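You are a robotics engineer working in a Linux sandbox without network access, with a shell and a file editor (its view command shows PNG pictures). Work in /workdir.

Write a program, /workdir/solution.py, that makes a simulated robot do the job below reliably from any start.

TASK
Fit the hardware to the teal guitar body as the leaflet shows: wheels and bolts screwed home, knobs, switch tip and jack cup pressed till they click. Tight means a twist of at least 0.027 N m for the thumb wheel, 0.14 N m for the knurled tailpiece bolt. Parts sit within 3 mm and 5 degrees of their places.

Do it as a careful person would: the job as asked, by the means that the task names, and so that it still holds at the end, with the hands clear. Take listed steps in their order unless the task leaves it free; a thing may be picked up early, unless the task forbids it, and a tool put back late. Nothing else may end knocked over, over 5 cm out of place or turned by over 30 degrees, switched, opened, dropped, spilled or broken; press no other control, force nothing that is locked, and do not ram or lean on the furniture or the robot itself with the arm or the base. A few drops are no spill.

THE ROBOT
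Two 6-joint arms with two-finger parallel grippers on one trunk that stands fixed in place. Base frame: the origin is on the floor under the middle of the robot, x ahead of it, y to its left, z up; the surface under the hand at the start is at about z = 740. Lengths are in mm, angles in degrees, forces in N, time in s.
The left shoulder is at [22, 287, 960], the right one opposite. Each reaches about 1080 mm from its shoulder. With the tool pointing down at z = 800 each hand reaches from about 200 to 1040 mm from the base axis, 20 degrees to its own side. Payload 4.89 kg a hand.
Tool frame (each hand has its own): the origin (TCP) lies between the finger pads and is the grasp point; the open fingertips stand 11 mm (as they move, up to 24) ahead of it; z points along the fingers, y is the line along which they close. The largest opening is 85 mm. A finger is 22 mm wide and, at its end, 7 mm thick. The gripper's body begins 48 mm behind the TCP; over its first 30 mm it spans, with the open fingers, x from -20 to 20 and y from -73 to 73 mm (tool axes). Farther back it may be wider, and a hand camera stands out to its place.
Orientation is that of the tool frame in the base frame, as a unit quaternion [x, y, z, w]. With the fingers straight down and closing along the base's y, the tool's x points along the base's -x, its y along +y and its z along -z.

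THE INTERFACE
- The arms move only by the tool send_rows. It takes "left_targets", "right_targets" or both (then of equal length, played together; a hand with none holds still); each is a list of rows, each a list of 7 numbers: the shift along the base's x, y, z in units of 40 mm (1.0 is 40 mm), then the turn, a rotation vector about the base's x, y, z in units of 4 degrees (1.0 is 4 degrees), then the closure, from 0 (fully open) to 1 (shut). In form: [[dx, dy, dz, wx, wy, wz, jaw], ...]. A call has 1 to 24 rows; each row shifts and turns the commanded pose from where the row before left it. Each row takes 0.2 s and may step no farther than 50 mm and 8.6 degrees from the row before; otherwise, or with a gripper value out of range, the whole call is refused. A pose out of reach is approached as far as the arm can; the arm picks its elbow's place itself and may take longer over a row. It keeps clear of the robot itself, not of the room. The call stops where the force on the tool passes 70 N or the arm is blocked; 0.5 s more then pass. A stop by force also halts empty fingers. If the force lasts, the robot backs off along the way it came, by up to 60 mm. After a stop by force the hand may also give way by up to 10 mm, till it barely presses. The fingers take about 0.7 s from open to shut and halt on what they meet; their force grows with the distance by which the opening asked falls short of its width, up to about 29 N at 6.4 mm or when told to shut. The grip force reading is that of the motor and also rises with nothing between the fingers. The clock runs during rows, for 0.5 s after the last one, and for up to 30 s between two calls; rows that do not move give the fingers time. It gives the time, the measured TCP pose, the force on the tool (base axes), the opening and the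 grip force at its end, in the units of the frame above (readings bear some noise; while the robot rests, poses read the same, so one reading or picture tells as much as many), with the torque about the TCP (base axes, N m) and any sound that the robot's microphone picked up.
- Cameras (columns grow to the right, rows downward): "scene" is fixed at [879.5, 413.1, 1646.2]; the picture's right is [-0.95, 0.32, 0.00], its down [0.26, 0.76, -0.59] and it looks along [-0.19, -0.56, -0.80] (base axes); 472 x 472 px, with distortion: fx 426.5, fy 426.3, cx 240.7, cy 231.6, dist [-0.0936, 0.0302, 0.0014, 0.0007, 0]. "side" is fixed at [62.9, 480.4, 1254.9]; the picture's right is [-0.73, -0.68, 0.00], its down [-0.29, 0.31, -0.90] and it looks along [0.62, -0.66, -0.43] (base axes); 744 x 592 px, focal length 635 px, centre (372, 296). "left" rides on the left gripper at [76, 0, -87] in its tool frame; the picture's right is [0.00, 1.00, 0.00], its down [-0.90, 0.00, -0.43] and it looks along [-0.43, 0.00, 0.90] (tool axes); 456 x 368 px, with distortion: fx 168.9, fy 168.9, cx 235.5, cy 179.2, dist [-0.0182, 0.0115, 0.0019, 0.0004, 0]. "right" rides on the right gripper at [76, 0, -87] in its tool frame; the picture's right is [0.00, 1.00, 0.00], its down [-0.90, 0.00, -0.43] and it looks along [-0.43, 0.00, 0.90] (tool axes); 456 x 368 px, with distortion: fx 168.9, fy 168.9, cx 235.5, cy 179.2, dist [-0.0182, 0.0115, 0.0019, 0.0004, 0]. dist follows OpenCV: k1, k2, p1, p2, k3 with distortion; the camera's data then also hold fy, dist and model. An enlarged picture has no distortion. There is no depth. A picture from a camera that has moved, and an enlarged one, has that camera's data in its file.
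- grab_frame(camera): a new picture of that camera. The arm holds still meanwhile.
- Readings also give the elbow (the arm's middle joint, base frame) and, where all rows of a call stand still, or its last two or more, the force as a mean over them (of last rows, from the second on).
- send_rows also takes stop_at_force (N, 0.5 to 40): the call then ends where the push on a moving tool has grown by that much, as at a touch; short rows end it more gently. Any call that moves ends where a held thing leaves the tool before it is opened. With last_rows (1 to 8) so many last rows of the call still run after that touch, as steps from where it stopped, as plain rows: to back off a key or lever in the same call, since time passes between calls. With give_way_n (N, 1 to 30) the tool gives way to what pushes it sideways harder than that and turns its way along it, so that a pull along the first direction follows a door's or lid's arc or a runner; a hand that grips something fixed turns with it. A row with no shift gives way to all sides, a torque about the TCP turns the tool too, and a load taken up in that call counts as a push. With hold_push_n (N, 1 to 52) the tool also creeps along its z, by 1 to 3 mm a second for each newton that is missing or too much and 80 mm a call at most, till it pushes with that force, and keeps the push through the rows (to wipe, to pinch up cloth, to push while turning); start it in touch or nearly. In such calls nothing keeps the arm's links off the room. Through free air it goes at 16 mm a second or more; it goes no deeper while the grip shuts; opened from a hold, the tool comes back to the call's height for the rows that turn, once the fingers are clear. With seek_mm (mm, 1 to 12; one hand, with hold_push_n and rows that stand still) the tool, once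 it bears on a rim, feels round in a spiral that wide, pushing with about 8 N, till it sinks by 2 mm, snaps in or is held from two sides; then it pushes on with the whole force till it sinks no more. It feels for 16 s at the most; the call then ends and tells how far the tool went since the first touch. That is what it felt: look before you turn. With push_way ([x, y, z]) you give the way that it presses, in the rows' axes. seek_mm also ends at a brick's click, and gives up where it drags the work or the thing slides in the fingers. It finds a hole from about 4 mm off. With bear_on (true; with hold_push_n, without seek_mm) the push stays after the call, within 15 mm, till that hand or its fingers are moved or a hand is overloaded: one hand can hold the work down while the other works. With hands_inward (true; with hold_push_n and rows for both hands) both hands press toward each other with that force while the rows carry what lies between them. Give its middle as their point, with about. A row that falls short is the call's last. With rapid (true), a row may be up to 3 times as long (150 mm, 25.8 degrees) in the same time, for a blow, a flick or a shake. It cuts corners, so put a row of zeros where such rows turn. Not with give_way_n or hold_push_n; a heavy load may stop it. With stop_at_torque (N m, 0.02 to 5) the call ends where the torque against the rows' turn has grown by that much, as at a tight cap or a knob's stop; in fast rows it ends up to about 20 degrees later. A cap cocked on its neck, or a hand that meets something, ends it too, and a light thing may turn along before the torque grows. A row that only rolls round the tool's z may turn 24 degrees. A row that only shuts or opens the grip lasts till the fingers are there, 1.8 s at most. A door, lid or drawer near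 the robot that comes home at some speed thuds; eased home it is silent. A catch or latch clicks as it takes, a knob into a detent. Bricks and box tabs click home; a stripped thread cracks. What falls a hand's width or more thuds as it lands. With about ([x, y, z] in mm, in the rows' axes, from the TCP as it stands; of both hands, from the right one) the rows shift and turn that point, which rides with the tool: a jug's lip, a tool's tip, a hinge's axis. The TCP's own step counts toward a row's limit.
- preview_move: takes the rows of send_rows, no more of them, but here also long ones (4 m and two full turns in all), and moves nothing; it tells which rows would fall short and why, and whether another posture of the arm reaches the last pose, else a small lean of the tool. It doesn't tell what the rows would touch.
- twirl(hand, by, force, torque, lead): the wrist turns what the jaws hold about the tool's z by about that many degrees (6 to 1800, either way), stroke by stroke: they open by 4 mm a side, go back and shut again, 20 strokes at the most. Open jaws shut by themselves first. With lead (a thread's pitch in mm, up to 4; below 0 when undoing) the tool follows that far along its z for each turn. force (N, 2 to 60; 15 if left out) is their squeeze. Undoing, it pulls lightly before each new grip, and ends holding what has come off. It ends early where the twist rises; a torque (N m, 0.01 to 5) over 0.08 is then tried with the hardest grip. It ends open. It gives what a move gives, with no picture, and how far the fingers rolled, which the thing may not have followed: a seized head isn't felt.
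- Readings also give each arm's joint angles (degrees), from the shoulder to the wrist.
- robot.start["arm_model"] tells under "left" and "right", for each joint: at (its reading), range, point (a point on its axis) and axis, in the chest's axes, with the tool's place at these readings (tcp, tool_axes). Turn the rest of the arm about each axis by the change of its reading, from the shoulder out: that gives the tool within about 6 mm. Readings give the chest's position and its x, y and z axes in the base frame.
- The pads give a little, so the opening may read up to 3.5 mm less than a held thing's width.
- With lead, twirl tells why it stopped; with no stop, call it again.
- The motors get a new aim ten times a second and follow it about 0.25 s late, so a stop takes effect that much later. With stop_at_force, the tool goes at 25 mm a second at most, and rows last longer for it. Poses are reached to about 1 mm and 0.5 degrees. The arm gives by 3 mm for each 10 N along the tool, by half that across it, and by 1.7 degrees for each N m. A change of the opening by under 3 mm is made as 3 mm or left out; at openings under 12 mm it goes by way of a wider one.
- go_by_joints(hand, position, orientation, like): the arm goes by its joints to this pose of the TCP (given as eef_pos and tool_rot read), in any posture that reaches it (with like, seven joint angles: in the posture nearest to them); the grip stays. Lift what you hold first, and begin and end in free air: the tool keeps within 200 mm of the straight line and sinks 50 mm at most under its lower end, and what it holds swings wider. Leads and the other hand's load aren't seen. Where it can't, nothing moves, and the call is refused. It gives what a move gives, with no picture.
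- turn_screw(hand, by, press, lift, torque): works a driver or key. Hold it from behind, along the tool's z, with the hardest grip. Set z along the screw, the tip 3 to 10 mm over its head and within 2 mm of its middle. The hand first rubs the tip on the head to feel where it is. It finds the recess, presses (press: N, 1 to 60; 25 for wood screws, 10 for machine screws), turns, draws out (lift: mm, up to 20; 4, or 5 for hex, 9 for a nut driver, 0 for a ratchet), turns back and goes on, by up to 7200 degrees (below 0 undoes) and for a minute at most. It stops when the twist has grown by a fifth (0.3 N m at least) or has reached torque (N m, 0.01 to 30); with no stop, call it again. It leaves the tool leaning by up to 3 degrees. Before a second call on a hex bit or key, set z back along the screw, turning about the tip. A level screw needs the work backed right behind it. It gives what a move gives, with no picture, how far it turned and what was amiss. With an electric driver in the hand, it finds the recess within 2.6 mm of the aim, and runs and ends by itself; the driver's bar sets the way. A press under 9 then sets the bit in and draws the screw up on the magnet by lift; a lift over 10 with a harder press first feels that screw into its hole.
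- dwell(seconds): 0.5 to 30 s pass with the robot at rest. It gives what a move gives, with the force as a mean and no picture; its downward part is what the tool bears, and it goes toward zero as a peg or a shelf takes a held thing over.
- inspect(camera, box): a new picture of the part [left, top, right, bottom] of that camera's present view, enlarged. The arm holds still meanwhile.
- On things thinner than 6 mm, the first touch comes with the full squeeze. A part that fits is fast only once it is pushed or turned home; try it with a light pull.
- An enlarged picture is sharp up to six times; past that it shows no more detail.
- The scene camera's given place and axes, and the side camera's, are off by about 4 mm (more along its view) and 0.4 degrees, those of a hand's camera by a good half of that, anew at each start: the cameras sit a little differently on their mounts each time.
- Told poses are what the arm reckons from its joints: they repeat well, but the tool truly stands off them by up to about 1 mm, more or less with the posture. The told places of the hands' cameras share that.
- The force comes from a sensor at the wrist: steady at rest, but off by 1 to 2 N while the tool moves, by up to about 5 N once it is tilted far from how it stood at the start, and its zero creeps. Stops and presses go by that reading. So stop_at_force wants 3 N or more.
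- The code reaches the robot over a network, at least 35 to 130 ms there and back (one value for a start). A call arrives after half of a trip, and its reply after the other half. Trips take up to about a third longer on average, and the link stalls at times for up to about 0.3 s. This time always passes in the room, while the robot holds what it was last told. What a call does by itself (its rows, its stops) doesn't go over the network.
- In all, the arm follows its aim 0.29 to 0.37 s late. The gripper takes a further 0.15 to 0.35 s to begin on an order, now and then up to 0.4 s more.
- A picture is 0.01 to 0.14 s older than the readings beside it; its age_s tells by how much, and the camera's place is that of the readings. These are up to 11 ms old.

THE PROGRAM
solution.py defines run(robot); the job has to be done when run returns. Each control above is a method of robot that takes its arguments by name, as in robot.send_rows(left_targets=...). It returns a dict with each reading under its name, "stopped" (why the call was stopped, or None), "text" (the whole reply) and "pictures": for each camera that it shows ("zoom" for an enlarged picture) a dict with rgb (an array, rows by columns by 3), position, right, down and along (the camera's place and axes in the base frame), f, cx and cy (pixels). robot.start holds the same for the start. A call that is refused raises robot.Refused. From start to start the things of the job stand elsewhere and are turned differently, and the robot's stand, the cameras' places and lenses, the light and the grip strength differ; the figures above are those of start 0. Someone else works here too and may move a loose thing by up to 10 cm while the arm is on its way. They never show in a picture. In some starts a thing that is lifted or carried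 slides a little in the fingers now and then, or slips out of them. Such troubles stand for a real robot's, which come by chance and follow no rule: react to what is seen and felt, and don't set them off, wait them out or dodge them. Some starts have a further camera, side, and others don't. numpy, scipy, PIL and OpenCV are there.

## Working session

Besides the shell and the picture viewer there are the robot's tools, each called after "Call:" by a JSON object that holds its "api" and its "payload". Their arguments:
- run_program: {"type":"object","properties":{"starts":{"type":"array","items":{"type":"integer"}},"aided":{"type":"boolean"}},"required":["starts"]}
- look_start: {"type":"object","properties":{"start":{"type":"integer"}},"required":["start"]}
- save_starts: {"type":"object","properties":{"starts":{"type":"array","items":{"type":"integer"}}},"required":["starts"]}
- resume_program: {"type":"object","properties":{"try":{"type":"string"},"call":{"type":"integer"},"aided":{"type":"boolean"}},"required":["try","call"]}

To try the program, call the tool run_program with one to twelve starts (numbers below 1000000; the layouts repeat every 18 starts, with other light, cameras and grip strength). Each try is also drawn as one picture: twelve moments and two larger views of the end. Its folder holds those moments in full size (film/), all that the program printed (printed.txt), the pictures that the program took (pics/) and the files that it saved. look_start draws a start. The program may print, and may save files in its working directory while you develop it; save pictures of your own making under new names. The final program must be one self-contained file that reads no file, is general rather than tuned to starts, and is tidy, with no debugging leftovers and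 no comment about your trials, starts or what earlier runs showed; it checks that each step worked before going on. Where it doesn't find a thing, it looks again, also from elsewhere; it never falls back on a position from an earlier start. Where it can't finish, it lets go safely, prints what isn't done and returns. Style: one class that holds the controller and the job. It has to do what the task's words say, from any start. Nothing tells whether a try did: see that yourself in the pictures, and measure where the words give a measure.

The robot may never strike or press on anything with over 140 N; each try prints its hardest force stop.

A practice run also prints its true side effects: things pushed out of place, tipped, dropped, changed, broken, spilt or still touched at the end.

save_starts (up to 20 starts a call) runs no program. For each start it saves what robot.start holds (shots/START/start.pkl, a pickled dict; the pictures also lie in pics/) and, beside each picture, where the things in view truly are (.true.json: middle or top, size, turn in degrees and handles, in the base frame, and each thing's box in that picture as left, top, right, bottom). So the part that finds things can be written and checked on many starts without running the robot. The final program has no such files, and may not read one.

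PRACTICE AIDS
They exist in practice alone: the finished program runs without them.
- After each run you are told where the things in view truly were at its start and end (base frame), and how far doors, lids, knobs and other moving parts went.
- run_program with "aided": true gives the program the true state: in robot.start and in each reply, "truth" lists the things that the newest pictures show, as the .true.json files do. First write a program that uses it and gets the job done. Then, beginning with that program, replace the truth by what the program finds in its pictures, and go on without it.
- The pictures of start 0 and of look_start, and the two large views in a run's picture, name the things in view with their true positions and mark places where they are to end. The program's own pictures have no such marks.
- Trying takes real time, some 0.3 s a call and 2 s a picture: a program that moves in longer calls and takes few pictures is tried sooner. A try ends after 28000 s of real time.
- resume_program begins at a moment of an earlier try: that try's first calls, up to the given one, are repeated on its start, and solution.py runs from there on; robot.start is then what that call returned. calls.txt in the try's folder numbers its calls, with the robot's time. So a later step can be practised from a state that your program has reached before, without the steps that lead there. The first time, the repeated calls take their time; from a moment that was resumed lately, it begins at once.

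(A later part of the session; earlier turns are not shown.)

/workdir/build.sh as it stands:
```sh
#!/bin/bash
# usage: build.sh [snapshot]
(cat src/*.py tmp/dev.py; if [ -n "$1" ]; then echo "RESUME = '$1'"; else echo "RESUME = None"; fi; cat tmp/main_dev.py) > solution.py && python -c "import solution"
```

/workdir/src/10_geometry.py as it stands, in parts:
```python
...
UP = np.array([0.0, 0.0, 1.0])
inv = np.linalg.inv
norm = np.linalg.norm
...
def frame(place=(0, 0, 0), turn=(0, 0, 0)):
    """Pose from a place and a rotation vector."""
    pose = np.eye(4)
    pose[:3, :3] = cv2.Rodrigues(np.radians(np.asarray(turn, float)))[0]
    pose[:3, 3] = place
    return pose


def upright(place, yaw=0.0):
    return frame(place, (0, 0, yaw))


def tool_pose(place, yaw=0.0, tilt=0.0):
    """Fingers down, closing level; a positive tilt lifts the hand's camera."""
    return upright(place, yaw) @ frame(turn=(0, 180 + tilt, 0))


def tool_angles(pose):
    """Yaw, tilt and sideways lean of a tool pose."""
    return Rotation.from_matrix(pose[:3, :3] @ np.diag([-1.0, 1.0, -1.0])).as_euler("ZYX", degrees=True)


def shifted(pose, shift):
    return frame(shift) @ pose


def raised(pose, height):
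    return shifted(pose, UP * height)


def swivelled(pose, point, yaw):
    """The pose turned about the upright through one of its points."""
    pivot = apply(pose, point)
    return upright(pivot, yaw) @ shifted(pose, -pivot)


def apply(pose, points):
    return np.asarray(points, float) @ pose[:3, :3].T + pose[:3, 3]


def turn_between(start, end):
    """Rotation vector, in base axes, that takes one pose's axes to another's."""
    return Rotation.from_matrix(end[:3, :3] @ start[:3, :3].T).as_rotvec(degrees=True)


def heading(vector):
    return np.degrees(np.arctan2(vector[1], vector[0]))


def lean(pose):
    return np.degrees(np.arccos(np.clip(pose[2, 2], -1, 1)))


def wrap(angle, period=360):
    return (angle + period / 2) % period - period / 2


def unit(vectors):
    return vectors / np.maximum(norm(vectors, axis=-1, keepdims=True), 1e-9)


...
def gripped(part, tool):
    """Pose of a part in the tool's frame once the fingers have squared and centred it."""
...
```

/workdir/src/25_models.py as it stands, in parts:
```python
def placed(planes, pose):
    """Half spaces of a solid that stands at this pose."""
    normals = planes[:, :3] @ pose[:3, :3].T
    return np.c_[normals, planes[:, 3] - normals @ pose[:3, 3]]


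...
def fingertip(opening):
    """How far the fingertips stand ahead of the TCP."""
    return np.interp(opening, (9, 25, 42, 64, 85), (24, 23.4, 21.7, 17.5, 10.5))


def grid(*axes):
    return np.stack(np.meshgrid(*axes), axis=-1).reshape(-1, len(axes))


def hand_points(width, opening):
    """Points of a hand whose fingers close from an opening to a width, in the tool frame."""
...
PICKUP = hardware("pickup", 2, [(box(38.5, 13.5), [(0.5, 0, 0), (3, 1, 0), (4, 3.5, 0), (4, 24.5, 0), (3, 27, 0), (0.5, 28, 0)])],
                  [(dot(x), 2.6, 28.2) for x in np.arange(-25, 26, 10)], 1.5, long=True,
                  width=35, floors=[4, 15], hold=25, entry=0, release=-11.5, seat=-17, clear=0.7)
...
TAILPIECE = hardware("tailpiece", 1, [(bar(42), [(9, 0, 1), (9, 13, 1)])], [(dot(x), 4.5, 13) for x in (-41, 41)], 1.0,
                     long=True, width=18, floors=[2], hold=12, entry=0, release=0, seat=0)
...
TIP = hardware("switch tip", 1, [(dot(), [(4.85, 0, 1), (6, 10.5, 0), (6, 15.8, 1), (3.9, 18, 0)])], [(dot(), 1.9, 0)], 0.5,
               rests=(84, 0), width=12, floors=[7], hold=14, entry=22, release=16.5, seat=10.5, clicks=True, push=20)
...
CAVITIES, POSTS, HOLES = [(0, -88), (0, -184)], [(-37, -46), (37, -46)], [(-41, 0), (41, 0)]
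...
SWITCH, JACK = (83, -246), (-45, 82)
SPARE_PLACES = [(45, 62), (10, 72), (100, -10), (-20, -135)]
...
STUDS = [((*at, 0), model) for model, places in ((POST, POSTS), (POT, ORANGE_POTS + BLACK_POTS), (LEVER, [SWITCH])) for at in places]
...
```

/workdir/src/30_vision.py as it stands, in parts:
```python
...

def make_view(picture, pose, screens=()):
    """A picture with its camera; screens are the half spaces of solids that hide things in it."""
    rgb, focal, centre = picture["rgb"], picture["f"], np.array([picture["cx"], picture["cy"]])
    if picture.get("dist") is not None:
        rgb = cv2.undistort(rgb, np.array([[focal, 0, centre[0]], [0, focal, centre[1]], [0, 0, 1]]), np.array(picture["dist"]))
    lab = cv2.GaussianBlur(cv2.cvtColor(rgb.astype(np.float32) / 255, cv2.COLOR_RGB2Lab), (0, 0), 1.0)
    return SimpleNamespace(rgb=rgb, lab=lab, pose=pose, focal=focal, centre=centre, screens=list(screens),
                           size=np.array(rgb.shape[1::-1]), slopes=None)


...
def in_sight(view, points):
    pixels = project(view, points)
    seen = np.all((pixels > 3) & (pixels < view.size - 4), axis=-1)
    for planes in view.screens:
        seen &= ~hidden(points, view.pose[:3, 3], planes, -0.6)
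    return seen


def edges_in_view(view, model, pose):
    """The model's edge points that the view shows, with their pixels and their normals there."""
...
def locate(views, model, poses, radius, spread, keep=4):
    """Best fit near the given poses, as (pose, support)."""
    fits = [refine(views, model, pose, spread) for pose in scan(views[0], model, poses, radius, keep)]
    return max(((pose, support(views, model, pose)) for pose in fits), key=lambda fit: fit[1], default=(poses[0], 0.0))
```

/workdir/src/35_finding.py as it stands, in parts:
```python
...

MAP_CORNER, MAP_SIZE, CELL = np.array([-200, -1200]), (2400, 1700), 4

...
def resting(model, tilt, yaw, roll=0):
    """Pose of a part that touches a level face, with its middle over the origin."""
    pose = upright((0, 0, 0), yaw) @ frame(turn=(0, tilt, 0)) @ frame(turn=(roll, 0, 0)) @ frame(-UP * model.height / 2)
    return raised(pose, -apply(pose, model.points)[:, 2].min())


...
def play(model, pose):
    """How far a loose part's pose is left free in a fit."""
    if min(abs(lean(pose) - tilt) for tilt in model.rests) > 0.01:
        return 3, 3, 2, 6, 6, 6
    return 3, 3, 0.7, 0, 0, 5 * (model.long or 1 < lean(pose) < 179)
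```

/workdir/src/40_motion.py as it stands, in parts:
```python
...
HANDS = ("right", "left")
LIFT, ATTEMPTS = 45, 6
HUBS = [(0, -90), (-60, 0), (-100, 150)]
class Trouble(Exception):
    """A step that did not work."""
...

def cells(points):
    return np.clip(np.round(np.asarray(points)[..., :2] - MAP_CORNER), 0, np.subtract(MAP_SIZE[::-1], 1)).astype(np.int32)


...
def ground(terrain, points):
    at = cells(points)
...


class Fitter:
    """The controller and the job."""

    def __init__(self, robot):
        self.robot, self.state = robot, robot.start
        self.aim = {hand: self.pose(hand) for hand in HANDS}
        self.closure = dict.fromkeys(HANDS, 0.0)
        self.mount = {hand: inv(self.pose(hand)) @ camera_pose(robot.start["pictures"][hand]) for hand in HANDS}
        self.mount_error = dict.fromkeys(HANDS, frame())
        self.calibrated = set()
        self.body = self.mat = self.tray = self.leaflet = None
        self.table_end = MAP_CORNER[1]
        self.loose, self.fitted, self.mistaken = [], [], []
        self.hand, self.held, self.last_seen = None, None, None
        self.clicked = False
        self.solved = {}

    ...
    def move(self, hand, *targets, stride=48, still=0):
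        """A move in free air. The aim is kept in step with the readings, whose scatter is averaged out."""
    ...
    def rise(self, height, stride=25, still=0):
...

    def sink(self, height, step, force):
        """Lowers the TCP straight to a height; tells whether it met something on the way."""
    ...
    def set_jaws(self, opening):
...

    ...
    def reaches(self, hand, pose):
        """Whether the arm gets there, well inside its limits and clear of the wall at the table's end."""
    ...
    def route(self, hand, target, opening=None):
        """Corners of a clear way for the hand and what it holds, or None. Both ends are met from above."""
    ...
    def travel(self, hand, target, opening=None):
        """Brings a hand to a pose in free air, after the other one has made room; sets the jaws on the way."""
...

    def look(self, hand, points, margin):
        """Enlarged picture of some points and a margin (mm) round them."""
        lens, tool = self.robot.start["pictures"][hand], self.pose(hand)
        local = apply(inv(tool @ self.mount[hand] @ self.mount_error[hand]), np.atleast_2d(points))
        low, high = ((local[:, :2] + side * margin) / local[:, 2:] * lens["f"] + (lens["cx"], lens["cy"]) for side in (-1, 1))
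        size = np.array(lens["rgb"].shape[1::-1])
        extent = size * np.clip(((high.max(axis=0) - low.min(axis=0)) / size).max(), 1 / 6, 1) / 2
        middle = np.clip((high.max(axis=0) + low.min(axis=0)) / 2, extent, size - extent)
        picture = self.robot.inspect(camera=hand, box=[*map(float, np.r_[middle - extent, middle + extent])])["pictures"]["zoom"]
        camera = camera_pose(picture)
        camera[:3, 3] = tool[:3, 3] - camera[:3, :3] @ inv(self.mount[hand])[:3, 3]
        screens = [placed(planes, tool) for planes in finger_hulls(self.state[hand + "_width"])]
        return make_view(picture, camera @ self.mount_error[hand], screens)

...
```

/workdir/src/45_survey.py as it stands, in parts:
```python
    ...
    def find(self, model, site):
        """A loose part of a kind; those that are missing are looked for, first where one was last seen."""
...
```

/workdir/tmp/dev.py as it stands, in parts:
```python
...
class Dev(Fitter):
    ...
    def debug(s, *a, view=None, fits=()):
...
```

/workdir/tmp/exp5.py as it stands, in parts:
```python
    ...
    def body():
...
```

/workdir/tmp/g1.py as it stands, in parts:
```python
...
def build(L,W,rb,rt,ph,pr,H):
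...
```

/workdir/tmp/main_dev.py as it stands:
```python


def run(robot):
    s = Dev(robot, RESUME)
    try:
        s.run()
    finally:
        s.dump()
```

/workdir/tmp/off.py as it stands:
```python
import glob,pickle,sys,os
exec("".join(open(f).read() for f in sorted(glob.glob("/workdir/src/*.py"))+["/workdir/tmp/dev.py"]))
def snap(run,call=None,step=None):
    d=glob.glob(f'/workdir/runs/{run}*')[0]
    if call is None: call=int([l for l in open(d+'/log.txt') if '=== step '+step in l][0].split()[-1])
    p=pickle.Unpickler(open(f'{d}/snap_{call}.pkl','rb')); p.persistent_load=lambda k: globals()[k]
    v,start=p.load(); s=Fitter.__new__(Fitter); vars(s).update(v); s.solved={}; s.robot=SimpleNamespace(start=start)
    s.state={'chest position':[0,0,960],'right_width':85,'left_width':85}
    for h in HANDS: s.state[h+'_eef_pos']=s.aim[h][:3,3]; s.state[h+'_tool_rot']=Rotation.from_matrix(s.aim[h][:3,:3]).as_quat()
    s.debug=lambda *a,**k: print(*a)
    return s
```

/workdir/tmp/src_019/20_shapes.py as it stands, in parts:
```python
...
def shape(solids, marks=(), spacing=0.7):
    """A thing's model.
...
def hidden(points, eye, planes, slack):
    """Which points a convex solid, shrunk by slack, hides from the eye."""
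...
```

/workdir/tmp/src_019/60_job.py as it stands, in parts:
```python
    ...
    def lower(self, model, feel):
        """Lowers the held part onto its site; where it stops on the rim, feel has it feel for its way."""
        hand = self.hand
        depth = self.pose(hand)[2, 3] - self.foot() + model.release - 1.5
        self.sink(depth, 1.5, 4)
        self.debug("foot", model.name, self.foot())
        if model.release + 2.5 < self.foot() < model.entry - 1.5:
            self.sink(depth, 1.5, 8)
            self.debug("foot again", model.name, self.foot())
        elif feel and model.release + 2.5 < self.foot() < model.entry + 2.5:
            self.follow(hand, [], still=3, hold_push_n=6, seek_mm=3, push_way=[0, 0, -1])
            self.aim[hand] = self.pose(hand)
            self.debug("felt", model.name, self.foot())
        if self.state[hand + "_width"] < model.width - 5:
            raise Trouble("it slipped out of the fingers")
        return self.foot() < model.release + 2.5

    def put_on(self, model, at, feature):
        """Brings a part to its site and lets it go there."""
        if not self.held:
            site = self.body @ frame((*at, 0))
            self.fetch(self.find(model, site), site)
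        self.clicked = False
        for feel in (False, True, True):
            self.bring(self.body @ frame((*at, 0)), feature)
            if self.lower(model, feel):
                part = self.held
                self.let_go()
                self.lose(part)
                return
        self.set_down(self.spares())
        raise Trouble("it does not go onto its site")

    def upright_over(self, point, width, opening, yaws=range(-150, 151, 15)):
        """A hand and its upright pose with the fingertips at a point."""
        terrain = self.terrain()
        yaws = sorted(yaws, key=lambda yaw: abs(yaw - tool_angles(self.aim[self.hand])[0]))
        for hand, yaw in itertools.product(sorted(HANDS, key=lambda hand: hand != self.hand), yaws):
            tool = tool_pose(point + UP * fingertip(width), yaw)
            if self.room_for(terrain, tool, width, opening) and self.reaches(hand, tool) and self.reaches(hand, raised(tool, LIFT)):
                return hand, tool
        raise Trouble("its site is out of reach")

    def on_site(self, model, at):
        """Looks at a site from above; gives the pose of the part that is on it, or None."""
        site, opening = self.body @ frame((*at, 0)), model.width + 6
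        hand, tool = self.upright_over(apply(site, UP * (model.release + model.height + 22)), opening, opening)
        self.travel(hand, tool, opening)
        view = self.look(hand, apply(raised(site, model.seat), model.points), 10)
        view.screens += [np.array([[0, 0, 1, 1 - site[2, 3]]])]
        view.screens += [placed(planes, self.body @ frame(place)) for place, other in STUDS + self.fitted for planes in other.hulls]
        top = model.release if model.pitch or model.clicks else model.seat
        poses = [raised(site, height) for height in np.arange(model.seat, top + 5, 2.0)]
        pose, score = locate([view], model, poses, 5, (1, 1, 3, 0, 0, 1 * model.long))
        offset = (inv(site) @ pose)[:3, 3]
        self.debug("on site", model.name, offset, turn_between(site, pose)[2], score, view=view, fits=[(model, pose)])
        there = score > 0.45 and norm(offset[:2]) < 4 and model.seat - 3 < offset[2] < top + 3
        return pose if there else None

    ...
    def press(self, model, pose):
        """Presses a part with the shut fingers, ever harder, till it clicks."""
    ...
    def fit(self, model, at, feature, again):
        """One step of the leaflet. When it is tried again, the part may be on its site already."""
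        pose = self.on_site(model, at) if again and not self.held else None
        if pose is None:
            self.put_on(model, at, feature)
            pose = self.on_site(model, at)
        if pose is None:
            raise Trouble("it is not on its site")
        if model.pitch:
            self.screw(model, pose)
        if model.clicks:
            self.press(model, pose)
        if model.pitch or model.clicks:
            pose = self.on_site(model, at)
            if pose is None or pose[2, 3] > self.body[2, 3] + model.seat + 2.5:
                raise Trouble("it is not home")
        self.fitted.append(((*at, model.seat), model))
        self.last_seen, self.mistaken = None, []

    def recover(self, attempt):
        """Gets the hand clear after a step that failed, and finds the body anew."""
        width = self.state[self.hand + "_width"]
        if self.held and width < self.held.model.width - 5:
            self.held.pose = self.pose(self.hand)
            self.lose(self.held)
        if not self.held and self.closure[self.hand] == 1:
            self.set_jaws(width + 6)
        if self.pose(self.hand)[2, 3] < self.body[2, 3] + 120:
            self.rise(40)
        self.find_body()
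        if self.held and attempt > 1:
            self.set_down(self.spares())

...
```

View /workdir/tmp/a.png

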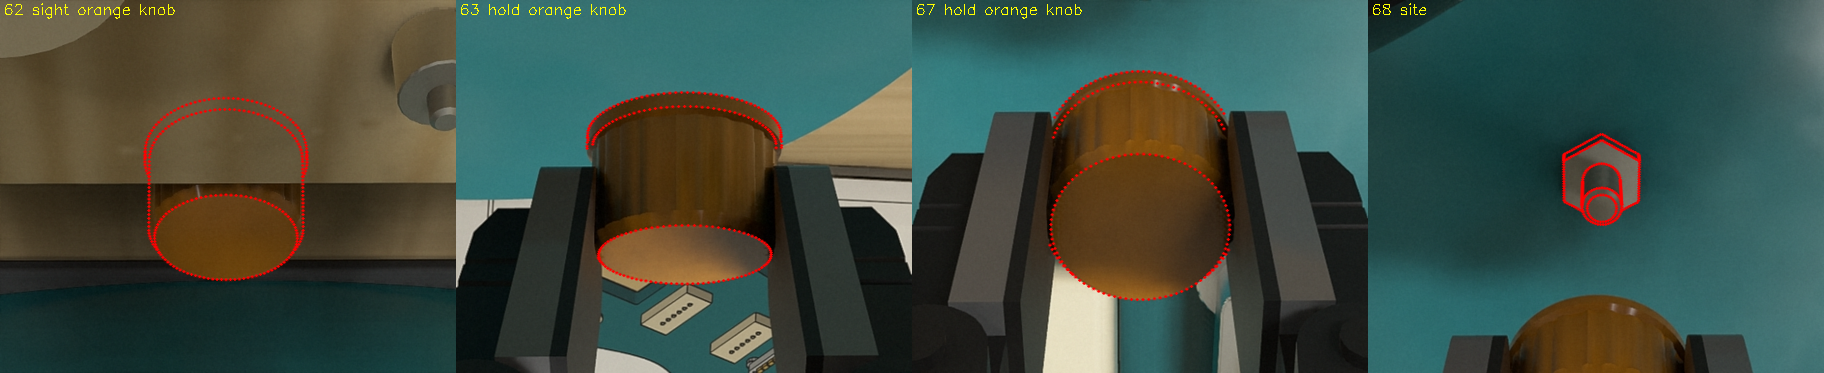

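```bash
cd /workdir; cat > src/50_handling.py <<'EOF'

    # ---- planning

    def room_for(self, terrain, tool, width, opening):
        points = apply(tool, hand_points(width, opening))
        return (points[:, 2] > ground(terrain, points) + 0.3).all()

    def works_at(self, hand, terrain, tool, width, opening):
        """Whether a hand can come down to a pose and work its fingers there."""
        return (abs(tool_angles(tool)[0]) < 165 and self.room_for(terrain, tool, width, opening)
                and self.reaches(hand, tool) and self.reaches(hand, raised(tool, LIFT + 10)))

    def delivery(self, hand, terrain, in_hand, width, goals):
        """The one of these poses in which a hand can best leave a held part, or None."""
        for goal in sorted(goals, key=lambda goal: -round((goal @ inv(in_hand))[1, 1], 2)):
            tool = goal @ inv(in_hand)
            if lean(tool) > 180 - STEEPEST and self.works_at(hand, terrain, tool, width, width + 6):
                return goal
        return None

    def way_to(self, part, terrain, goals, plain=False, near=False):
        """Hand, grasp and opening with which a part can be taken to one of the goals, or None."""
        stances, options = {goal[2, :3].round(2).tobytes(): goal for goal in goals}.values(), []
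        for grasp in grasps(part) if goals else ():
            in_hand = gripped(part, grasp.tool)
            slant = min(180 - lean(goal @ inv(in_hand)) for goal in stances)
            if slant < 21 and not grasp.awry if plain else slant < STEEPEST:
                cost = grasp.cost + slant + 30 * sum(alike(grasp.tool, tool) for tool in self.failed)
                options += [(cost + extra + (12 if near else 4) * (hand != self.hand), hand, grasp, in_hand, min(grasp.span + gap, 85))
                            for hand in HANDS for gap, extra in ((14, 0), (6, 12))]
        for _, hand, grasp, in_hand, opening in sorted(options, key=lambda option: option[0]):
            if (self.works_at(hand, terrain, grasp.tool, grasp.width, opening)
                    and self.delivery(hand, terrain, in_hand, grasp.width, goals) is not None
                    and self.route(hand, raised(grasp.tool, LIFT), opening)):
                return SimpleNamespace(hand=hand, tool=grasp.tool, width=grasp.width, opening=opening, goals=goals, final=plain)
        return None

    def spares(self, part, terrain):
        """Vacant places on the body where a part can be set down, the nearest first."""
        around = grid(*[np.linspace(-part.model.radius - 2, part.model.radius + 2, 31)] * 2, [0])
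        around = around[norm(around, axis=1) <= part.model.radius + 2]
        places = sorted((self.body @ frame((*at, 0)) for at in SPARE_PLACES), key=lambda place: norm((place - part.pose)[:2, 3]))
        return [place for place in places if (abs(ground(terrain, apply(place, around)) - place[2, 3]) < 1).all()]

    def standing_goals(self, part, terrain):
        gap = max(0.5 - part.model.floors[0], 0)
        return [spare @ upright(UP * gap, yaw) for spare in self.spares(part, terrain) for yaw in range(0, 360, 15)]

    def lying_goals(self, part, terrain):
        """Poses on the spare places in which a round part lies so that it can then be stood up."""
        model, standing = part.model, self.standing_goals(part, terrain)
        for tilt, spare, yaw in itertools.product(model.rests, self.spares(part, terrain), (120, -120, 90, -90)):
            pose = spare @ resting(model, tilt, yaw)
            if tilt % 180 and self.way_to(SimpleNamespace(model=model, pose=pose), terrain, standing):
                yield [pose, pose @ upright((0, 0, 0), 180)]

    def plan(self, part, site, near):
        """How to take a part: straight to its site if that can be done, or else a stage nearer to that."""
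        terrain = self.terrain(part)
        if lean(part.pose) < 10 and (plan := self.way_to(part, terrain, site_goals(part.model, site), True, near)):
            return plan
        standing = [goal for goal in self.standing_goals(part, terrain) if lean(part.pose) > 10 or not alike(goal, part.pose, 360)]
        for goals in itertools.chain([standing], self.lying_goals(part, terrain)):
            if plan := self.way_to(part, terrain, goals, False, near):
                return plan
        raise Trouble("there is no way to take it")

    # ---- handling

    def sight(self, part):
        """Looks at a loose part from close by and corrects its pose; tells whether it is there."""
        model, lying = part.model, 45 < lean(part.pose) < 135 and not part.model.long
        view = self.look(self.hand, apply(part.pose, model.points), 14, self.terrain(part))
        yaws = range(-12, 13, 3) if model.long else range(-20, 21, 10) if lying else [0]
        fits = [locate([view], model, [swivelled(part.pose, UP * model.height / 2, end + yaw) for yaw in yaws],
                       14, play(model, part.pose)) for end in ((0, 180) if lying else (0,))]
        pose, score = max(fits, key=lambda fit: fit[1])
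        self.debug("sight", model.name, (pose - part.pose)[:3, 3], lean(pose), [round(f[1], 2) for f in fits], view=view, fits=[(model, pose)])
        if score > model.clear - 0.05:
            part.pose = pose
        return score > model.clear - 0.05

    def lose(self, part):
        self.loose = [other for other in self.loose if other is not part]
        self.last_seen, self.held = part.pose[:3, 3], None

    def approach(self, part, site):
        """Brings a hand over a part; gives a plan for it that a close look has borne out."""
        for attempt in range(4):
            plan, expected = self.plan(part, site, attempt > 0), part.pose
            self.debug("plan", plan.hand, tool_angles(plan.tool), plan.tool[:3, 3], plan.opening, plan.final, lean(plan.goals[0]))
            self.travel(plan.hand, raised(plan.tool, LIFT), plan.opening)
            if not self.sight(part):
                self.mistaken.append(part)
                raise Trouble("it is no longer there")
            plan.tool = part.pose @ inv(expected) @ plan.tool
            if (norm(turn_between(expected, part.pose)) < 6
                    and self.room_for(self.terrain(part), raised(plan.tool, 0.5), plan.width, plan.opening)):
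                return plan
        raise Trouble("it does not lie still")

    def close_on(self, part, plan):
        """Comes down on a part and shuts the fingers on it, once more if they had to turn it first."""
        hand, tool = self.hand, plan.tool
        self.failed.append(tool)
        self.move(hand, raised(tool, 30), raised(tool, 14), stride=25)
        if self.sink(tool[2, 3], 3.5, 5):
            if self.pose(hand)[2, 3] > tool[2, 3] + 3.5:
                raise Trouble("the fingers met something")
            self.rise(1.2)
        width = self.set_jaws(0)
        for _ in range(3):
            if width > plan.width + 1.2 or self.pose(hand)[2, 3] > self.aim[hand][2, 3] + 2:
                self.set_jaws(width + 7)
                width = self.set_jaws(0)
        if not -4.5 < width - plan.width < 3:
            self.set_jaws(plan.opening)
            raise Trouble("the fingers did not close on it")
        self.failed.pop()
        part.in_hand, part.width = gripped(part, self.pose(hand)), plan.width

    def take(self, part, site):
        """Picks a part up and gives the plan that was followed. If that fails, the part has to be found anew."""
        try:
            self.close_on(part, plan := self.approach(part, site))
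        except Trouble:
            self.lose(part)
            raise
        self.held = part
        self.rise(25, 10)
        return plan

    def still_held(self):
        return self.state[self.hand + "_width"] > self.held.width - 5

    def check_hold(self):
        """Measures how the held part sits between the fingers; tells whether it could be made out."""
        part, tool = self.held, self.pose(self.hand)
        model, expected = part.model, tool @ part.in_hand
        if not self.still_held():
            raise Trouble("it slipped out of the fingers")
        view = self.look(self.hand, apply(expected, model.points), 6)
        thin = model.height < 6
        spread = (2, 1, 0.7, 1 + 3 * thin, 2, 2 * model.long)
        pose, score = locate([view], model, [expected], 7, spread)
        slid = [raised(expected, -drop) @ frame(turn=(roll, tilt, 0)) for drop in range(-2, 9, 2)
                for tilt in range(-12, 13, 4) for roll in (range(-15, 16, 5) if thin else [0])]
        other, other_score = locate([view], model, slid, 7, spread, 6)
        self.debug("   slid", (inv(expected) @ other)[:3, 3], turn_between(np.eye(4), inv(expected) @ other), other_score, score)
        if other_score > score + 0.08:
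            pose, score = other, other_score
        self.debug("hold", model.name, (inv(expected) @ pose)[:3, 3], turn_between(np.eye(4), inv(expected) @ pose), score, view=view, fits=[(model, pose)])
        if score > 0.35:
            part.in_hand = inv(tool) @ pose
        return score > 0.35

    def sight_site(self, site, feature):
        """Pose of a site, from a close look at the feature that stands there."""
        view = self.look(self.hand, apply(site, feature.points), 8)
        view.screens += [placed(planes, self.pose(self.hand) @ self.held.in_hand) for planes in self.held.model.hulls]
        pose, score = locate([view], feature, [site], 10, (3, 3, 0.5, 0, 0, 1 * self.held.model.long))
        self.debug("site", (pose - site)[:3, 3], turn_between(site, pose)[2], score, view=view, fits=[(feature, pose)])
        if score < 0.35:
            raise Trouble("its site is not to be seen")
        if norm((pose - site)[:2, 3]) > 3:
            self.body = shifted(self.body, (*(pose - site)[:2, 3], 0))
        return pose

    def bring(self, site, feature):
        """Carries the held part to just over its site."""
        part, hand, model = self.held, self.hand, self.held.model
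        goal = self.delivery(hand, self.terrain(part), part.in_hand, part.width, site_goals(model, site))
        if goal is None:
            self.set_aside()
            raise Trouble("its site is out of reach")
        hover = raised(goal @ inv(part.in_hand), max(model.entry + 18, 40) - model.release)
        aside = hover[:3, 1] * (model.width / 2 + 32) if model.long else np.cross(hover[:3, 1], UP) * 12
        self.travel(hand, next((pose for pose in (shifted(hover, aside), shifted(hover, -aside)) if self.reaches(hand, pose)), hover))
        if not self.check_hold():
            self.set_aside()
            raise Trouble("it sits badly in the fingers")
        entry = raised(self.sight_site(site, feature) @ inv(site) @ goal @ inv(part.in_hand), model.entry - model.release)
        self.move(hand, raised(entry, max(14, 34 - model.entry)), raised(entry, 3), stride=20)

    def foot(self):
        """Height of the held part's foot over the body."""
        return (self.pose(self.hand) @ self.held.in_hand)[2, 3] - self.body[2, 3]

    def let_go(self):
        part, self.held = self.held, None
        part.pose = self.pose(self.hand) @ part.in_hand
        self.set_jaws(part.width + 6)

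    def set_down(self, goals):
        """Leaves the held part in one of these poses on the body, to be taken anew."""
        part, hand = self.held, self.hand
        goal = self.delivery(hand, self.terrain(part), part.in_hand, part.width, goals)
        if goal is None:
            raise Trouble("there is no place to set it down")
        self.travel(hand, raised(goal @ inv(part.in_hand), 40))
        self.check_hold()
        goal = raised(goal, self.body[2, 3] - apply(goal, part.model.points)[:, 2].min())
        tool = goal @ inv(part.in_hand)
        self.move(hand, raised(tool, 10), stride=20)
        self.sink(tool[2, 3] - 3, 1.5, 3)
        self.let_go()
        part.pose = goal

    def set_aside(self):
        """Gets rid of the held part: it stands on a spare place, or lies there if it can't be stood up."""
        part, terrain = self.held, self.terrain(self.held)
        for goals in itertools.chain([self.standing_goals(part, terrain)], self.lying_goals(part, terrain)):
            if self.delivery(self.hand, terrain, part.in_hand, part.width, goals) is not None:
                return self.set_down(goals)
        raise Trouble("there is no place to set it down")

    def fetch(self, model, site):
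        """Takes a part, if need be by way of the spare places, so that it can go straight to its site."""
        part = self.find(model, site)
        for _ in range(4):
            plan = self.take(part, site)
            if plan.final:
                return
            self.set_down(plan.goals)
        raise Trouble("there is no good hold on it")
EOF
cat > src/38_grasps.py <<'EOF'


# ---------------------------------------------------------------- grasps

def holds(part):
    """Where a part can be held: (frame at the top of the hold, width, depth, skew, shift along the fingers' width)."""
    model, slope = part.model, lean(part.pose)
    if model.long:
        roll = max(range(0, 360, 90), key=lambda roll: (part.pose @ frame(turn=(roll, 0, 0)))[2, 2])
        width, tall = (model.height, model.width) if roll % 180 else (model.width, model.height)
        top = tall - model.height + model.hold
        base = part.pose @ frame(UP * model.height / 2, (roll, 0, 0)) @ frame(UP * (top - tall / 2))
        variants = [(skew, 0) for skew in range(-45, 46, 15)] + [(0, shift) for shift in (-28, -14, 14, 28)]
        return [(base @ upright((shift, 0, 0), flip + skew), width, top - floor, abs(skew), abs(shift))
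                for flip in (0, 180) for skew, shift in variants for floor in model.floors]
    yaws = heading(part.pose[:3, 2]) + np.array([0, 180]) if 10 < slope < 170 else range(-150, 151, 15)
    if 45 < slope < 135:
        return [(upright(apply(part.pose, UP * model.hold), yaw) @ frame((shift, 0, 0)), model.width, model.width / 2 - 1, 0, abs(shift))
                for yaw in yaws for shift in (0, -4, 4, -8, 8)]
    return [(upright(apply(part.pose, UP * (model.hold if slope < 90 else floor)), yaw), model.width, model.hold - floor, 0, 0)
            for yaw in yaws for floor in model.floors]


def grasps(part):
    """Tool poses that take a part, each with a cost. A tilted finger holds it with its lower corner."""
    holdings = holds(part)
    deepest = max(depth for _, _, depth, _, _ in holdings)
    for base, width, depth, skew, shift in holdings:
        span = width / np.cos(np.radians(skew)) + 22 * np.tan(np.radians(skew))
        for tilt in range(-45, 56, 5) if not shift or part.model.long else range(-20, 21, 5):
            sine, cosine = abs(np.sin(np.radians(tilt))), np.cos(np.radians(tilt))
            edge = min(11, 0.5 * depth / max(sine, 1e-3))
            tool = base @ tool_pose((0, 0, 0), 0, tilt) @ frame((np.sign(tilt) * (11 - edge), 0,
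                                                                 (depth - edge * sine) / cosine - fingertip(width)))
            cost = 0.6 * (180 - lean(tool)) + 3 * skew + 1.5 * shift + 0.06 * abs(heading(tool[:3, 1] * (1, 1, 0)) - 90) + 10 * (depth < deepest)
            yield SimpleNamespace(tool=tool, width=width, span=span, awry=skew or shift, cost=cost)


def site_goals(model, site):
    """The poses in which a part may be let go on its site."""
    return [site @ upright(UP * model.release, yaw) for yaw in range(0, 360, 180 if model.long else 15)]


def alike(one, other, turn=15):
    return norm((one - other)[:3, 3]) < 15 and norm(turn_between(one, other)) < turn
EOF
python - <<'EOF'
def sub(f,a,b,n=1):
    s=open('/workdir/src/'+f).read(); assert s.count(a)>=1,(f,a); open('/workdir/src/'+f,'w').write(s.replace(a,b) if n==0 else s.replace(a,b,n))
sub('38_grasps.py','''            cost = 0.6 * (180 - lean(tool)) + 3 * skew + 1.5 * shift + 0.06 * abs(heading(tool[:3, 1] * (1, 1, 0)) - 90) + 10 * (depth < deepest)
''','''            yaw = wrap(heading(tool[:3, 1]) - 90)
            cost = 0.6 * (180 - lean(tool)) + 0.06 * abs(yaw) + 3 * skew + 1.5 * shift + 10 * (depth < deepest)
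''')
sub('40_motion.py','LIFT, ATTEMPTS = 45, 6','LIFT, STEEPEST, ATTEMPTS = 45, 56, 8')
sub('40_motion.py','self.loose, self.fitted, self.mistaken = [], [], []','self.loose, self.fitted, self.mistaken, self.failed = [], [], [], []')
sub('40_motion.py','def look(self, hand, points, margin):','def look(self, hand, points, margin, terrain=None):')
sub('40_motion.py','camera @ self.mount_error[hand], screens)','camera @ self.mount_error[hand], screens, terrain)')
# map helpers move ahead of the vision code
s=open('/workdir/src/40_motion.py').read()
a=s.index('def cells(points)'); b=s.index('class Fitter')
maps=s[a:b].rstrip()+'\n'; open('/workdir/src/40_motion.py','w').write(s[:a]+s[b:])
sub('35_finding.py','MAP_CORNER, MAP_SIZE, CELL = np.array([-200, -1200]), (2400, 1700), 4','CELL = 4')
open('/workdir/src/28_maps.py','w').write('\n\n# ---------------------------------------------------------------- height maps\n\nMAP_CORNER, MAP_SIZE = np.array([-200, -1200]), (2400, 1700)\n\n\n'+maps)
sub('30_vision.py','''def make_view(picture, pose, screens=()):
    """A picture with its camera; screens are the half spaces of solids that hide things in it."""''','''def make_view(picture, pose, screens=(), terrain=None):
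    """A picture with its camera, and what hides things in it: the half spaces of solids, and a height map."""''')
sub('30_vision.py','size=np.array(rgb.shape[1::-1]), slopes=None)','terrain=terrain, size=np.array(rgb.shape[1::-1]), slopes=None)')
sub('30_vision.py','''        seen &= ~hidden(points, view.pose[:3, 3], planes, -0.6)
''','''        seen &= ~hidden(points, view.pose[:3, 3], planes, -0.6)
    if view.terrain is not None:
        rays = points + unit(view.pose[:3, 3] - points) * np.arange(2, 70, 3)[:, None, None]
        seen &= (rays[..., 2] > ground(view.terrain, rays) - 0.5).all(axis=0)
''')
f='60_job.py'
sub(f,'''        if self.state[hand + "_width"] < model.width - 5:
            raise Trouble("it slipped out of the fingers")
        return self.foot() < model.release + 2.5
''','''        if not self.still_held():
            raise Trouble("it slipped out of the fingers")
        if self.foot() > model.release + 2.5:
            return False
        if model.push:
            self.sink(depth + model.seat - model.release - 0.3 * model.push, 1.5, model.push)
            self.debug("pushed", self.foot(), self.clicked)
        return True
''')
sub(f,'''            site = self.body @ frame((*at, 0))
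            self.fetch(self.find(model, site), site)
''','''            self.fetch(model, self.body @ frame((*at, 0)))
''')
sub(f,'''        self.set_down(self.spares())
        raise Trouble("it does not go onto its site")''','''        self.set_aside()
        raise Trouble("it does not go onto its site")''')
sub(f,'''            if self.room_for(terrain, tool, width, opening) and self.reaches(hand, tool) and self.reaches(hand, raised(tool, LIFT)):''','''            if self.works_at(hand, terrain, tool, width, opening):''')
sub(f,'UP * (model.release + model.height + 22))','UP * 52)')
sub(f,'''model.points), 10)
        view.screens += [np.array([[0, 0, 1, 1 - site[2, 3]]])]
        view.screens += [placed(planes, self.body @ frame(place)) for place, other in STUDS + self.fitted for planes in other.hulls]
''','''model.points), 10, self.terrain())
''')
sub(f,'there = score > 0.45 and','there = score > model.clear and')
sub(f,'''        if model.clicks:
            self.press(model, pose)''','''        if model.clicks and not self.clicked:
            self.press(model, pose)''')
sub(f,'''        pose = self.on_site(model, at) if again and not self.held else None''','''        self.clicked = False
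        pose = self.on_site(model, at) if again and not self.held else None''')
sub(f,'self.last_seen, self.mistaken = None, []','self.last_seen, self.mistaken, self.failed = None, [], []')
sub(f,'''        if self.held and width < self.held.model.width - 5:''','''        if self.held and not self.still_held():''')
sub(f,'''            self.set_down(self.spares())

    # ---- the job''','''            self.set_aside()

    # ---- the job''')
EOF
sed -i 's/^TABLE=740.;MAP_CORNER.*//' tmp/lib.py
sed -i "s/vars(s).update(v); s.solved={};/vars(s).update(v); s.solved={}; s.failed=[];/" tmp/off.py
cat > tmp/t1.py <<'EOF'
exec(open('/workdir/tmp/off.py').read())
import time
def show(s,part,site):
    t=time.time()
    try:
        pl=s.plan(part,site,False); ih=gripped(part,pl.tool); g=s.delivery(pl.hand,s.terrain(part),ih,pl.width,pl.goals)
        print('  ',part.model.name,part.pose[:3,3],round(lean(part.pose)),'->',pl.hand,tool_angles(pl.tool),pl.tool[:3,3],round(pl.opening),pl.final,(inv(s.body)@g)[:3,3],round(lean(g)),tool_angles(g@inv(ih)),round(time.time()-t,1))
        return pl,g
    except Trouble as e: print('  ',part.model.name,'FAIL',e,round(time.time()-t,1)); return None,None
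def chain(s,part,site):
    for k in range(4):
        pl,g=show(s,part,site)
        if pl is None or pl.final: break
        part.pose=g
if __name__=='__main__':
  for r in (56,58,62,65):
    s=snap(f'019_start{r}',step='switch tip'); print(r)
    chain(s,[p for p in s.loose if p.model is TIP][0],s.body@frame((*SWITCH,0)))
  for r,call,m in ((59,333,TAILPIECE),(61,280,TAILPIECE),(58,66,PICKUP),(56,52,PICKUP),(59,73,PICKUP),(62,79,PICKUP)):
    s=snap(f'019_start{r}',call); print(r)
    for part in [p for p in s.loose if p.model is m]: chain(s,part,s.body@frame((*(CAVITIES[1] if m is PICKUP else (0,0)),0)))
EOF
python tmp/t1.py
```

```text
56
   switch tip [722.83 107.48 760.92] 83 -> right [ 8.96 -0.   -0.  ] [736.55 109.65 781.58] 26 False [14.48 64.25  4.86] 84 [119.89   1.29   0.  ] 0.6
   switch tip [774.36 -10.1  789.86] 84 -> right [119.89  55.    -0.  ] [761.72  11.89 809.04] 26 False [10. 72.  0.] 0 [ -0.11 -29.    -0.  ] 0.1
   switch tip [769.9   -2.34 785.  ] 0 -> right [0. 0. 0.] [769.9   -2.34 815.89] 26 True [  83.  -246.    16.5] 0 [-0.11  0.    0.  ] 0.2
58
   switch tip [674.04  14.26 760.21] 82 -> right [-62.06 -20.     0.  ] [669.52  22.78 783.42] 26 False [14.48 64.25  4.86] 84 [-59.97 -22.22   0.  ] 0.4
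   switch tip [ 723.51 -110.17  789.86] 84 -> right [120.03  55.    -0.  ] [710.82 -88.22 809.04] 26 False [10. 72.  0.] 0 [  0.03 -29.    -0.  ] 0.1
   switch tip [ 719.03 -102.42  785.  ] 0 -> right [0. 0. 0.] [ 719.03 -102.42  815.89] 26 True [  83.  -246.    16.5] 0 [ 0.03 -0.   -0.  ] 0.2
62
   switch tip [759.55 157.34 760.83] 82 -> right [-84.61   0.     0.  ] [760.85 143.55 781.76] 18 False [14.48 64.25  4.86] 84 [119.84   2.37   0.  ] 0.6
   switch tip [773.63  -9.94 789.86] 84 -> right [119.84  55.     0.  ] [761.02  12.06 809.04] 26 False [10. 72.  0.] 0 [ -0.16 -29.     0.  ] 0.1
   switch tip [769.18  -2.18 785.  ] 0 -> right [0. 0. 0.] [769.18  -2.18 815.89] 26 True [  83.  -246.    16.5] 0 [-0.16 -0.    0.  ] 0.2
65
   switch tip [861.6  168.29 760.49] 86 -> left [ 8.04 -0.   -0.  ] [851.73 166.89 780.42] 26 False [49.48 54.25  4.86] 84 [-59.5    1.72   0.  ] 0.6
   switch tip [809.06 -19.89 789.86] 84 -> right [120.5  55.    0. ] [796.18   1.96 809.04] 26 False [45. 62.  0.] 0 [  0.5 -29.   -0. ] 0.1
   switch tip [804.51 -12.18 785.  ] 0 -> right [0. 0. 0.] [804.51 -12.18 815.89] 26 True [  83.  -246.    16.5] 0 [ 0.5 -0.  -0. ] 0.2
59
   tailpiece [ 479.09 -595.29  739.94] 0 -> right [52.02 40.    0.  ] [ 484.35 -588.55  767.14] 39 False [100. -10.   0.] 0 [ 0.27 40.    0.  ] 0.8
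   tailpiece [ 709.28 -134.73  785.  ] 0 -> right [ 0.27 -0.   -0.  ] [ 709.28 -134.73  810.66] 32 True [-0.  0.  0.] 0 [ 0.27 -0.   -0.  ] 0.2
61
   tailpiece [ 597.6  -699.54  739.81] 0 -> right [-123.24  -30.      0.  ] [ 602.03 -692.78  767.8 ] 47 False [100. -10.   0.] 0 [  0.19 -30.     0.  ] 1.1
   tailpiece [ 810.73 -233.43  785.  ] 0 -> right [ 0.19 -0.   -0.  ] [ 810.73 -233.43  810.66] 32 True [0. 0. 0.] 0 [ 0.19 -0.   -0.  ] 0.2
58
   pickup [ 928.41 -605.42  739.73] 0 -> right [78.47 25.   -0.  ] [ 928.77 -603.61  768.68] 56 False [ -20. -135.    0.] 0 [ 0.06 25.   -0.  ] 1.6
   pickup [ 689.73 -309.71  785.  ] 0 -> right [ 0.06 -0.   -0.  ] [ 689.73 -309.71  822.4 ] 49 True [  -0.  -184.   -11.5] 0 [ 0.06 -0.   -0.  ] 0.3
   pickup [ 762.21 -627.74  739.77] 0 -> right [83.1 30.   0. ] [ 763.11 -620.35  779.67] 49 False [45. 62.  0.] 0 [ 0.06 30.    0.  ] 0.9
   pickup [ 754.54 -112.65  785.  ] 0 -> right [ 0.06 -0.   -0.  ] [ 754.54 -112.65  822.4 ] 49 True [  -0.  -184.   -11.5] 0 [ 0.06 -0.   -0.  ] 0.2
56
   pickup [ 863.56 -493.14  739.68] 0 -> right [56.18 30.    0.  ] [ 864.81 -491.27  768.58] 85 False [ -20. -135.    0.] 0 [-0.08 30.   -0.  ] 7.9
   pickup [ 739.7  -208.88  785.  ] 0 -> right [-0.08 -0.    0.  ] [ 739.7  -208.88  822.4 ] 49 True [   0.  -184.   -11.5] 0 [-0.08 -0.    0.  ] 0.3
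   pickup [ 970.06 -472.54  739.81] 0 -> right [143.71  35.     0.  ] [ 968.   -471.02  768.47] 85 False [10. 72.  0.] 0 [-45.08  35.    -0.  ] 9.6
   pickup [770.    -1.92 785.  ] 0 -> right [-45.08  -0.     0.  ] [770.    -1.92 822.4 ] 49 True [   0.  -184.   -11.5] 0 [-0.08 -0.    0.  ] 0.3
59
   pickup [ 810.56 -547.81  739.92] 0 -> right [-40.04 -35.     0.  ] [ 808.6  -546.17  768.58] 67 False [100. -10.   0.] 0 [  0.25 -35.    -0.  ] 6.5
   pickup [ 709.95 -133.75  785.  ] 0 -> right [ 0.25 -0.   -0.  ] [ 709.95 -133.75  822.4 ] 49 True [   0.  -184.   -11.5] 0 [ 0.25 -0.   -0.  ] 0.2
62
   pickup [ 993.97 -432.87  739.82] 0 -> right [-24.43 -25.     0.  ] [ 992.29 -432.11  768.77] 49 False [100. -10.   0.] 0 [ -0.22 -25.     0.  ] 1.5
   pickup [859.81 -84.77 785.  ] 0 -> right [-0.22  0.    0.  ] [859.81 -84.77 822.4 ] 49 True [  -0.  -184.   -11.5] 0 [-0.22  0.    0.  ] 0.2
```

```bash
cd /workdir; python - <<'EOF'
def sub(f,a,b,n=1):
    s=open('/workdir/src/'+f).read(); assert s.count(a)>=1,(f,a); open('/workdir/src/'+f,'w').write(s.replace(a,b) if n==0 else s.replace(a,b,n))
sub('50_handling.py','''        if self.sink(tool[2, 3], 3.5, 5):
            if self.pose(hand)[2, 3] > tool[2, 3] + 3.5:
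                raise Trouble("the fingers met something")
            self.rise(1.2)
        width = self.set_jaws(0)
        for _ in range(3):
            if width > plan.width + 1.2 or self.pose(hand)[2, 3] > self.aim[hand][2, 3] + 2:
                self.set_jaws(width + 7)
                width = self.set_jaws(0)
''','''        for last in (False, False, False, True):
            if self.sink(tool[2, 3], 3.5, 5):
                if self.pose(hand)[2, 3] > tool[2, 3] + 3.5:
                    raise Trouble("the fingers met something")
                self.rise(1.2)
            width = self.set_jaws(0)
            if last or width < plan.width + 1.2 and self.pose(hand)[2, 3] < self.aim[hand][2, 3] + 2:
                break
            self.set_jaws(width + 7)
            self.aim[hand] = self.pose(hand)
''')
EOF
cat > tmp/rs.sh <<'EOF'
#!/bin/bash
./build.sh /workdir/runs/$1/snap_$2.pkl
EOF
chmod +x tmp/rs.sh; tmp/rs.sh 019_start56 685
```

```text
(no output)
```

Call:
{"api": "resume_program", "payload": {"try": "019_start56", "call": 685, "aided": true}}

```text
start 56: the program crashed; ended at 1219 s after 0 calls; force stops 0; side effects: none; picture: runs/020_start56/film.png
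truly, at the start (base frame, mm): cream pickup middle [970.0, -473.0, 754.0], turned 99.0 degrees; cream pickup middle [864.0, -493.0, 754.0], turned -79.0 degrees; six-saddle bridge middle [760.0, -510.0, 746.0], turned 178.0 degrees; tailpiece middle [655.0, -495.0, 746.0], turned 64.0 degrees; cream switch ring middle [732.0, 145.0, 765.0], turned -90.0 degrees; thumb wheel middle [780.0, 170.0, 766.0], turned -90.0 degrees; knurled tailpiece bolt middle [895.0, 170.0, 758.0], turned -90.0 degrees; orange ribbed knob middle [647.0, 216.0, 748.0], turned 86.0 degrees; black ribbed knob middle [583.0, 115.0, 748.0], turned 81.0 degrees; thumb wheel middle [780.0, 120.0, 766.0], turned -90.0 degrees; knurled tailpiece bolt middle [895.0, 120.0, 758.0], turned -90.0 degrees; orange ribbed knob middle [855.0, 228.0, 748.0], turned -128.0 degrees; black ribbed knob middle [566.0, -36.0, 748.0], turned 79.0 degrees; cream switch tip middle [731.0, 109.0, 761.0], turned -98.0 degrees; jack cup middle [835.0, 120.0, 759.0], turned -90.0 degrees; black lead middle [669.0, 316.0, 743.0]
truly, at the end (base frame, mm): cream pickup middle [760.0, -258.0, 783.0], turned -90.0 degrees; cream pickup middle [760.0, -162.0, 783.0], turned -90.0 degrees; six-saddle bridge middle [760.0, -120.0, 799.0], turned 90.0 degrees; tailpiece middle [760.0, -75.0, 791.0], turned 90.0 degrees; cream switch ring middle [843.0, -320.0, 786.0], turned -45.0 degrees; thumb wheel middle [797.0, -120.0, 790.0], turned -120.0 degrees; knurled tailpiece bolt middle [801.0, -74.0, 791.0], turned -107.0 degrees; orange ribbed knob middle [662.0, -140.0, 796.0], turned 85.0 degrees; black ribbed knob middle [648.0, -17.0, 796.0], turned 81.0 degrees; thumb wheel middle [723.0, -120.0, 790.0], turned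 -90.0 degrees; knurled tailpiece bolt middle [719.0, -74.0, 791.0], turned -108.0 degrees; orange ribbed knob middle [635.0, -95.0, 796.0], turned -130.0 degrees; black ribbed knob middle [675.0, -62.0, 796.0], turned 76.0 degrees; cream switch tip middle [731.0, 109.0, 761.0], turned -98.0 degrees; jack cup middle [835.0, 120.0, 759.0], turned -90.0 degrees; teal guitar body middle [760.0, -173.0, 775.0], turned -90.0 degrees
Traceback (most recent call last):
  File "solution.py", line 1620, in run
    s.run()
    ~~~~~^^
  File "solution.py", line 1526, in run
    self.work()
    ~~~~~~~~~^^
  File "solution.py", line 1585, in work
    s.debug("=== step", step[0].name, attempt)
    ~~~~~~~^^^^^^^^^^^^^^^^^^^^^^^^^^^^^^^^^^^
  File "solution.py", line 1572, in debug
    p.dump(({k: v for k, v in vars(s).items() if k not in ('robot', 'state', 'shots', 'solved', 'n0')}, {k: s.robot.start[k] for k in ('pictures', 'arm_model')}))
    ~~~~~~^^^^^^^^^^^^^^^^^^^^^^^^^^^^^^^^^^^^^^^^^^^^^^^^^^^^^^^^^^^^^^^^^^^^^^^^^^^^^^^^^^^^^^^^^^^^^^^^^^^^^^^^^^^^^^^^^^^^^^^^^^^^^^^^^^^^^^^^^^^^^^^^^^^^^^^^
AttributeError: Can't get local object 'Dev.__init__.<locals>.<lambda>'
```

```bash
cd /workdir; sed -i "s/'shots', 'solved', 'n0')/'shots', 'solved', 'n0', 'get_ready')/" tmp/dev.py; tmp/rs.sh 019_start56 685
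```

```text
(no output)
```

Call:
{"api": "resume_program", "payload": {"try": "019_start56", "call": 685, "aided": true}}

```text
start 56: the program ran to its end; ended at 1327 s after 66 calls; force stops 0; side effects: none; picture: runs/021_start56/film.png
truly, at the start (base frame, mm): cream pickup middle [970.0, -473.0, 754.0], turned 99.0 degrees; cream pickup middle [864.0, -493.0, 754.0], turned -79.0 degrees; six-saddle bridge middle [760.0, -510.0, 746.0], turned 178.0 degrees; tailpiece middle [655.0, -495.0, 746.0], turned 64.0 degrees; cream switch ring middle [732.0, 145.0, 765.0], turned -90.0 degrees; thumb wheel middle [780.0, 170.0, 766.0], turned -90.0 degrees; knurled tailpiece bolt middle [895.0, 170.0, 758.0], turned -90.0 degrees; orange ribbed knob middle [647.0, 216.0, 748.0], turned 86.0 degrees; black ribbed knob middle [583.0, 115.0, 748.0], turned 81.0 degrees; thumb wheel middle [780.0, 120.0, 766.0], turned -90.0 degrees; knurled tailpiece bolt middle [895.0, 120.0, 758.0], turned -90.0 degrees; orange ribbed knob middle [855.0, 228.0, 748.0], turned -128.0 degrees; black ribbed knob middle [566.0, -36.0, 748.0], turned 79.0 degrees; cream switch tip middle [731.0, 109.0, 761.0], turned -98.0 degrees; jack cup middle [835.0, 120.0, 759.0], turned -90.0 degrees; black lead middle [669.0, 316.0, 743.0]
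truly, at the end (base frame, mm): cream pickup middle [760.0, -258.0, 783.0], turned -90.0 degrees; cream pickup middle [760.0, -162.0, 783.0], turned -90.0 degrees; six-saddle bridge middle [760.0, -120.0, 799.0], turned 90.0 degrees; tailpiece middle [760.0, -75.0, 791.0], turned 90.0 degrees; cream switch ring middle [843.0, -320.0, 786.0], turned -45.0 degrees; thumb wheel middle [797.0, -120.0, 790.0], turned -120.0 degrees; knurled tailpiece bolt middle [801.0, -74.0, 791.0], turned -107.0 degrees; orange ribbed knob middle [662.0, -140.0, 796.0], turned 85.0 degrees; black ribbed knob middle [648.0, -17.0, 796.0], turned 81.0 degrees; thumb wheel middle [723.0, -120.0, 790.0], turned -90.0 degrees; knurled tailpiece bolt middle [719.0, -74.0, 791.0], turned -108.0 degrees; orange ribbed knob middle [635.0, -95.0, 796.0], turned -130.0 degrees; black ribbed knob middle [675.0, -62.0, 796.0], turned 76.0 degrees; cream switch tip middle [843.0, -320.0, 805.0], turned -162.0 degrees; jack cup middle [715.0, 8.0, 781.0], turned -90.0 degrees; black plug middle [650.0, 409.0, 746.0], turned 129.0 degrees
```

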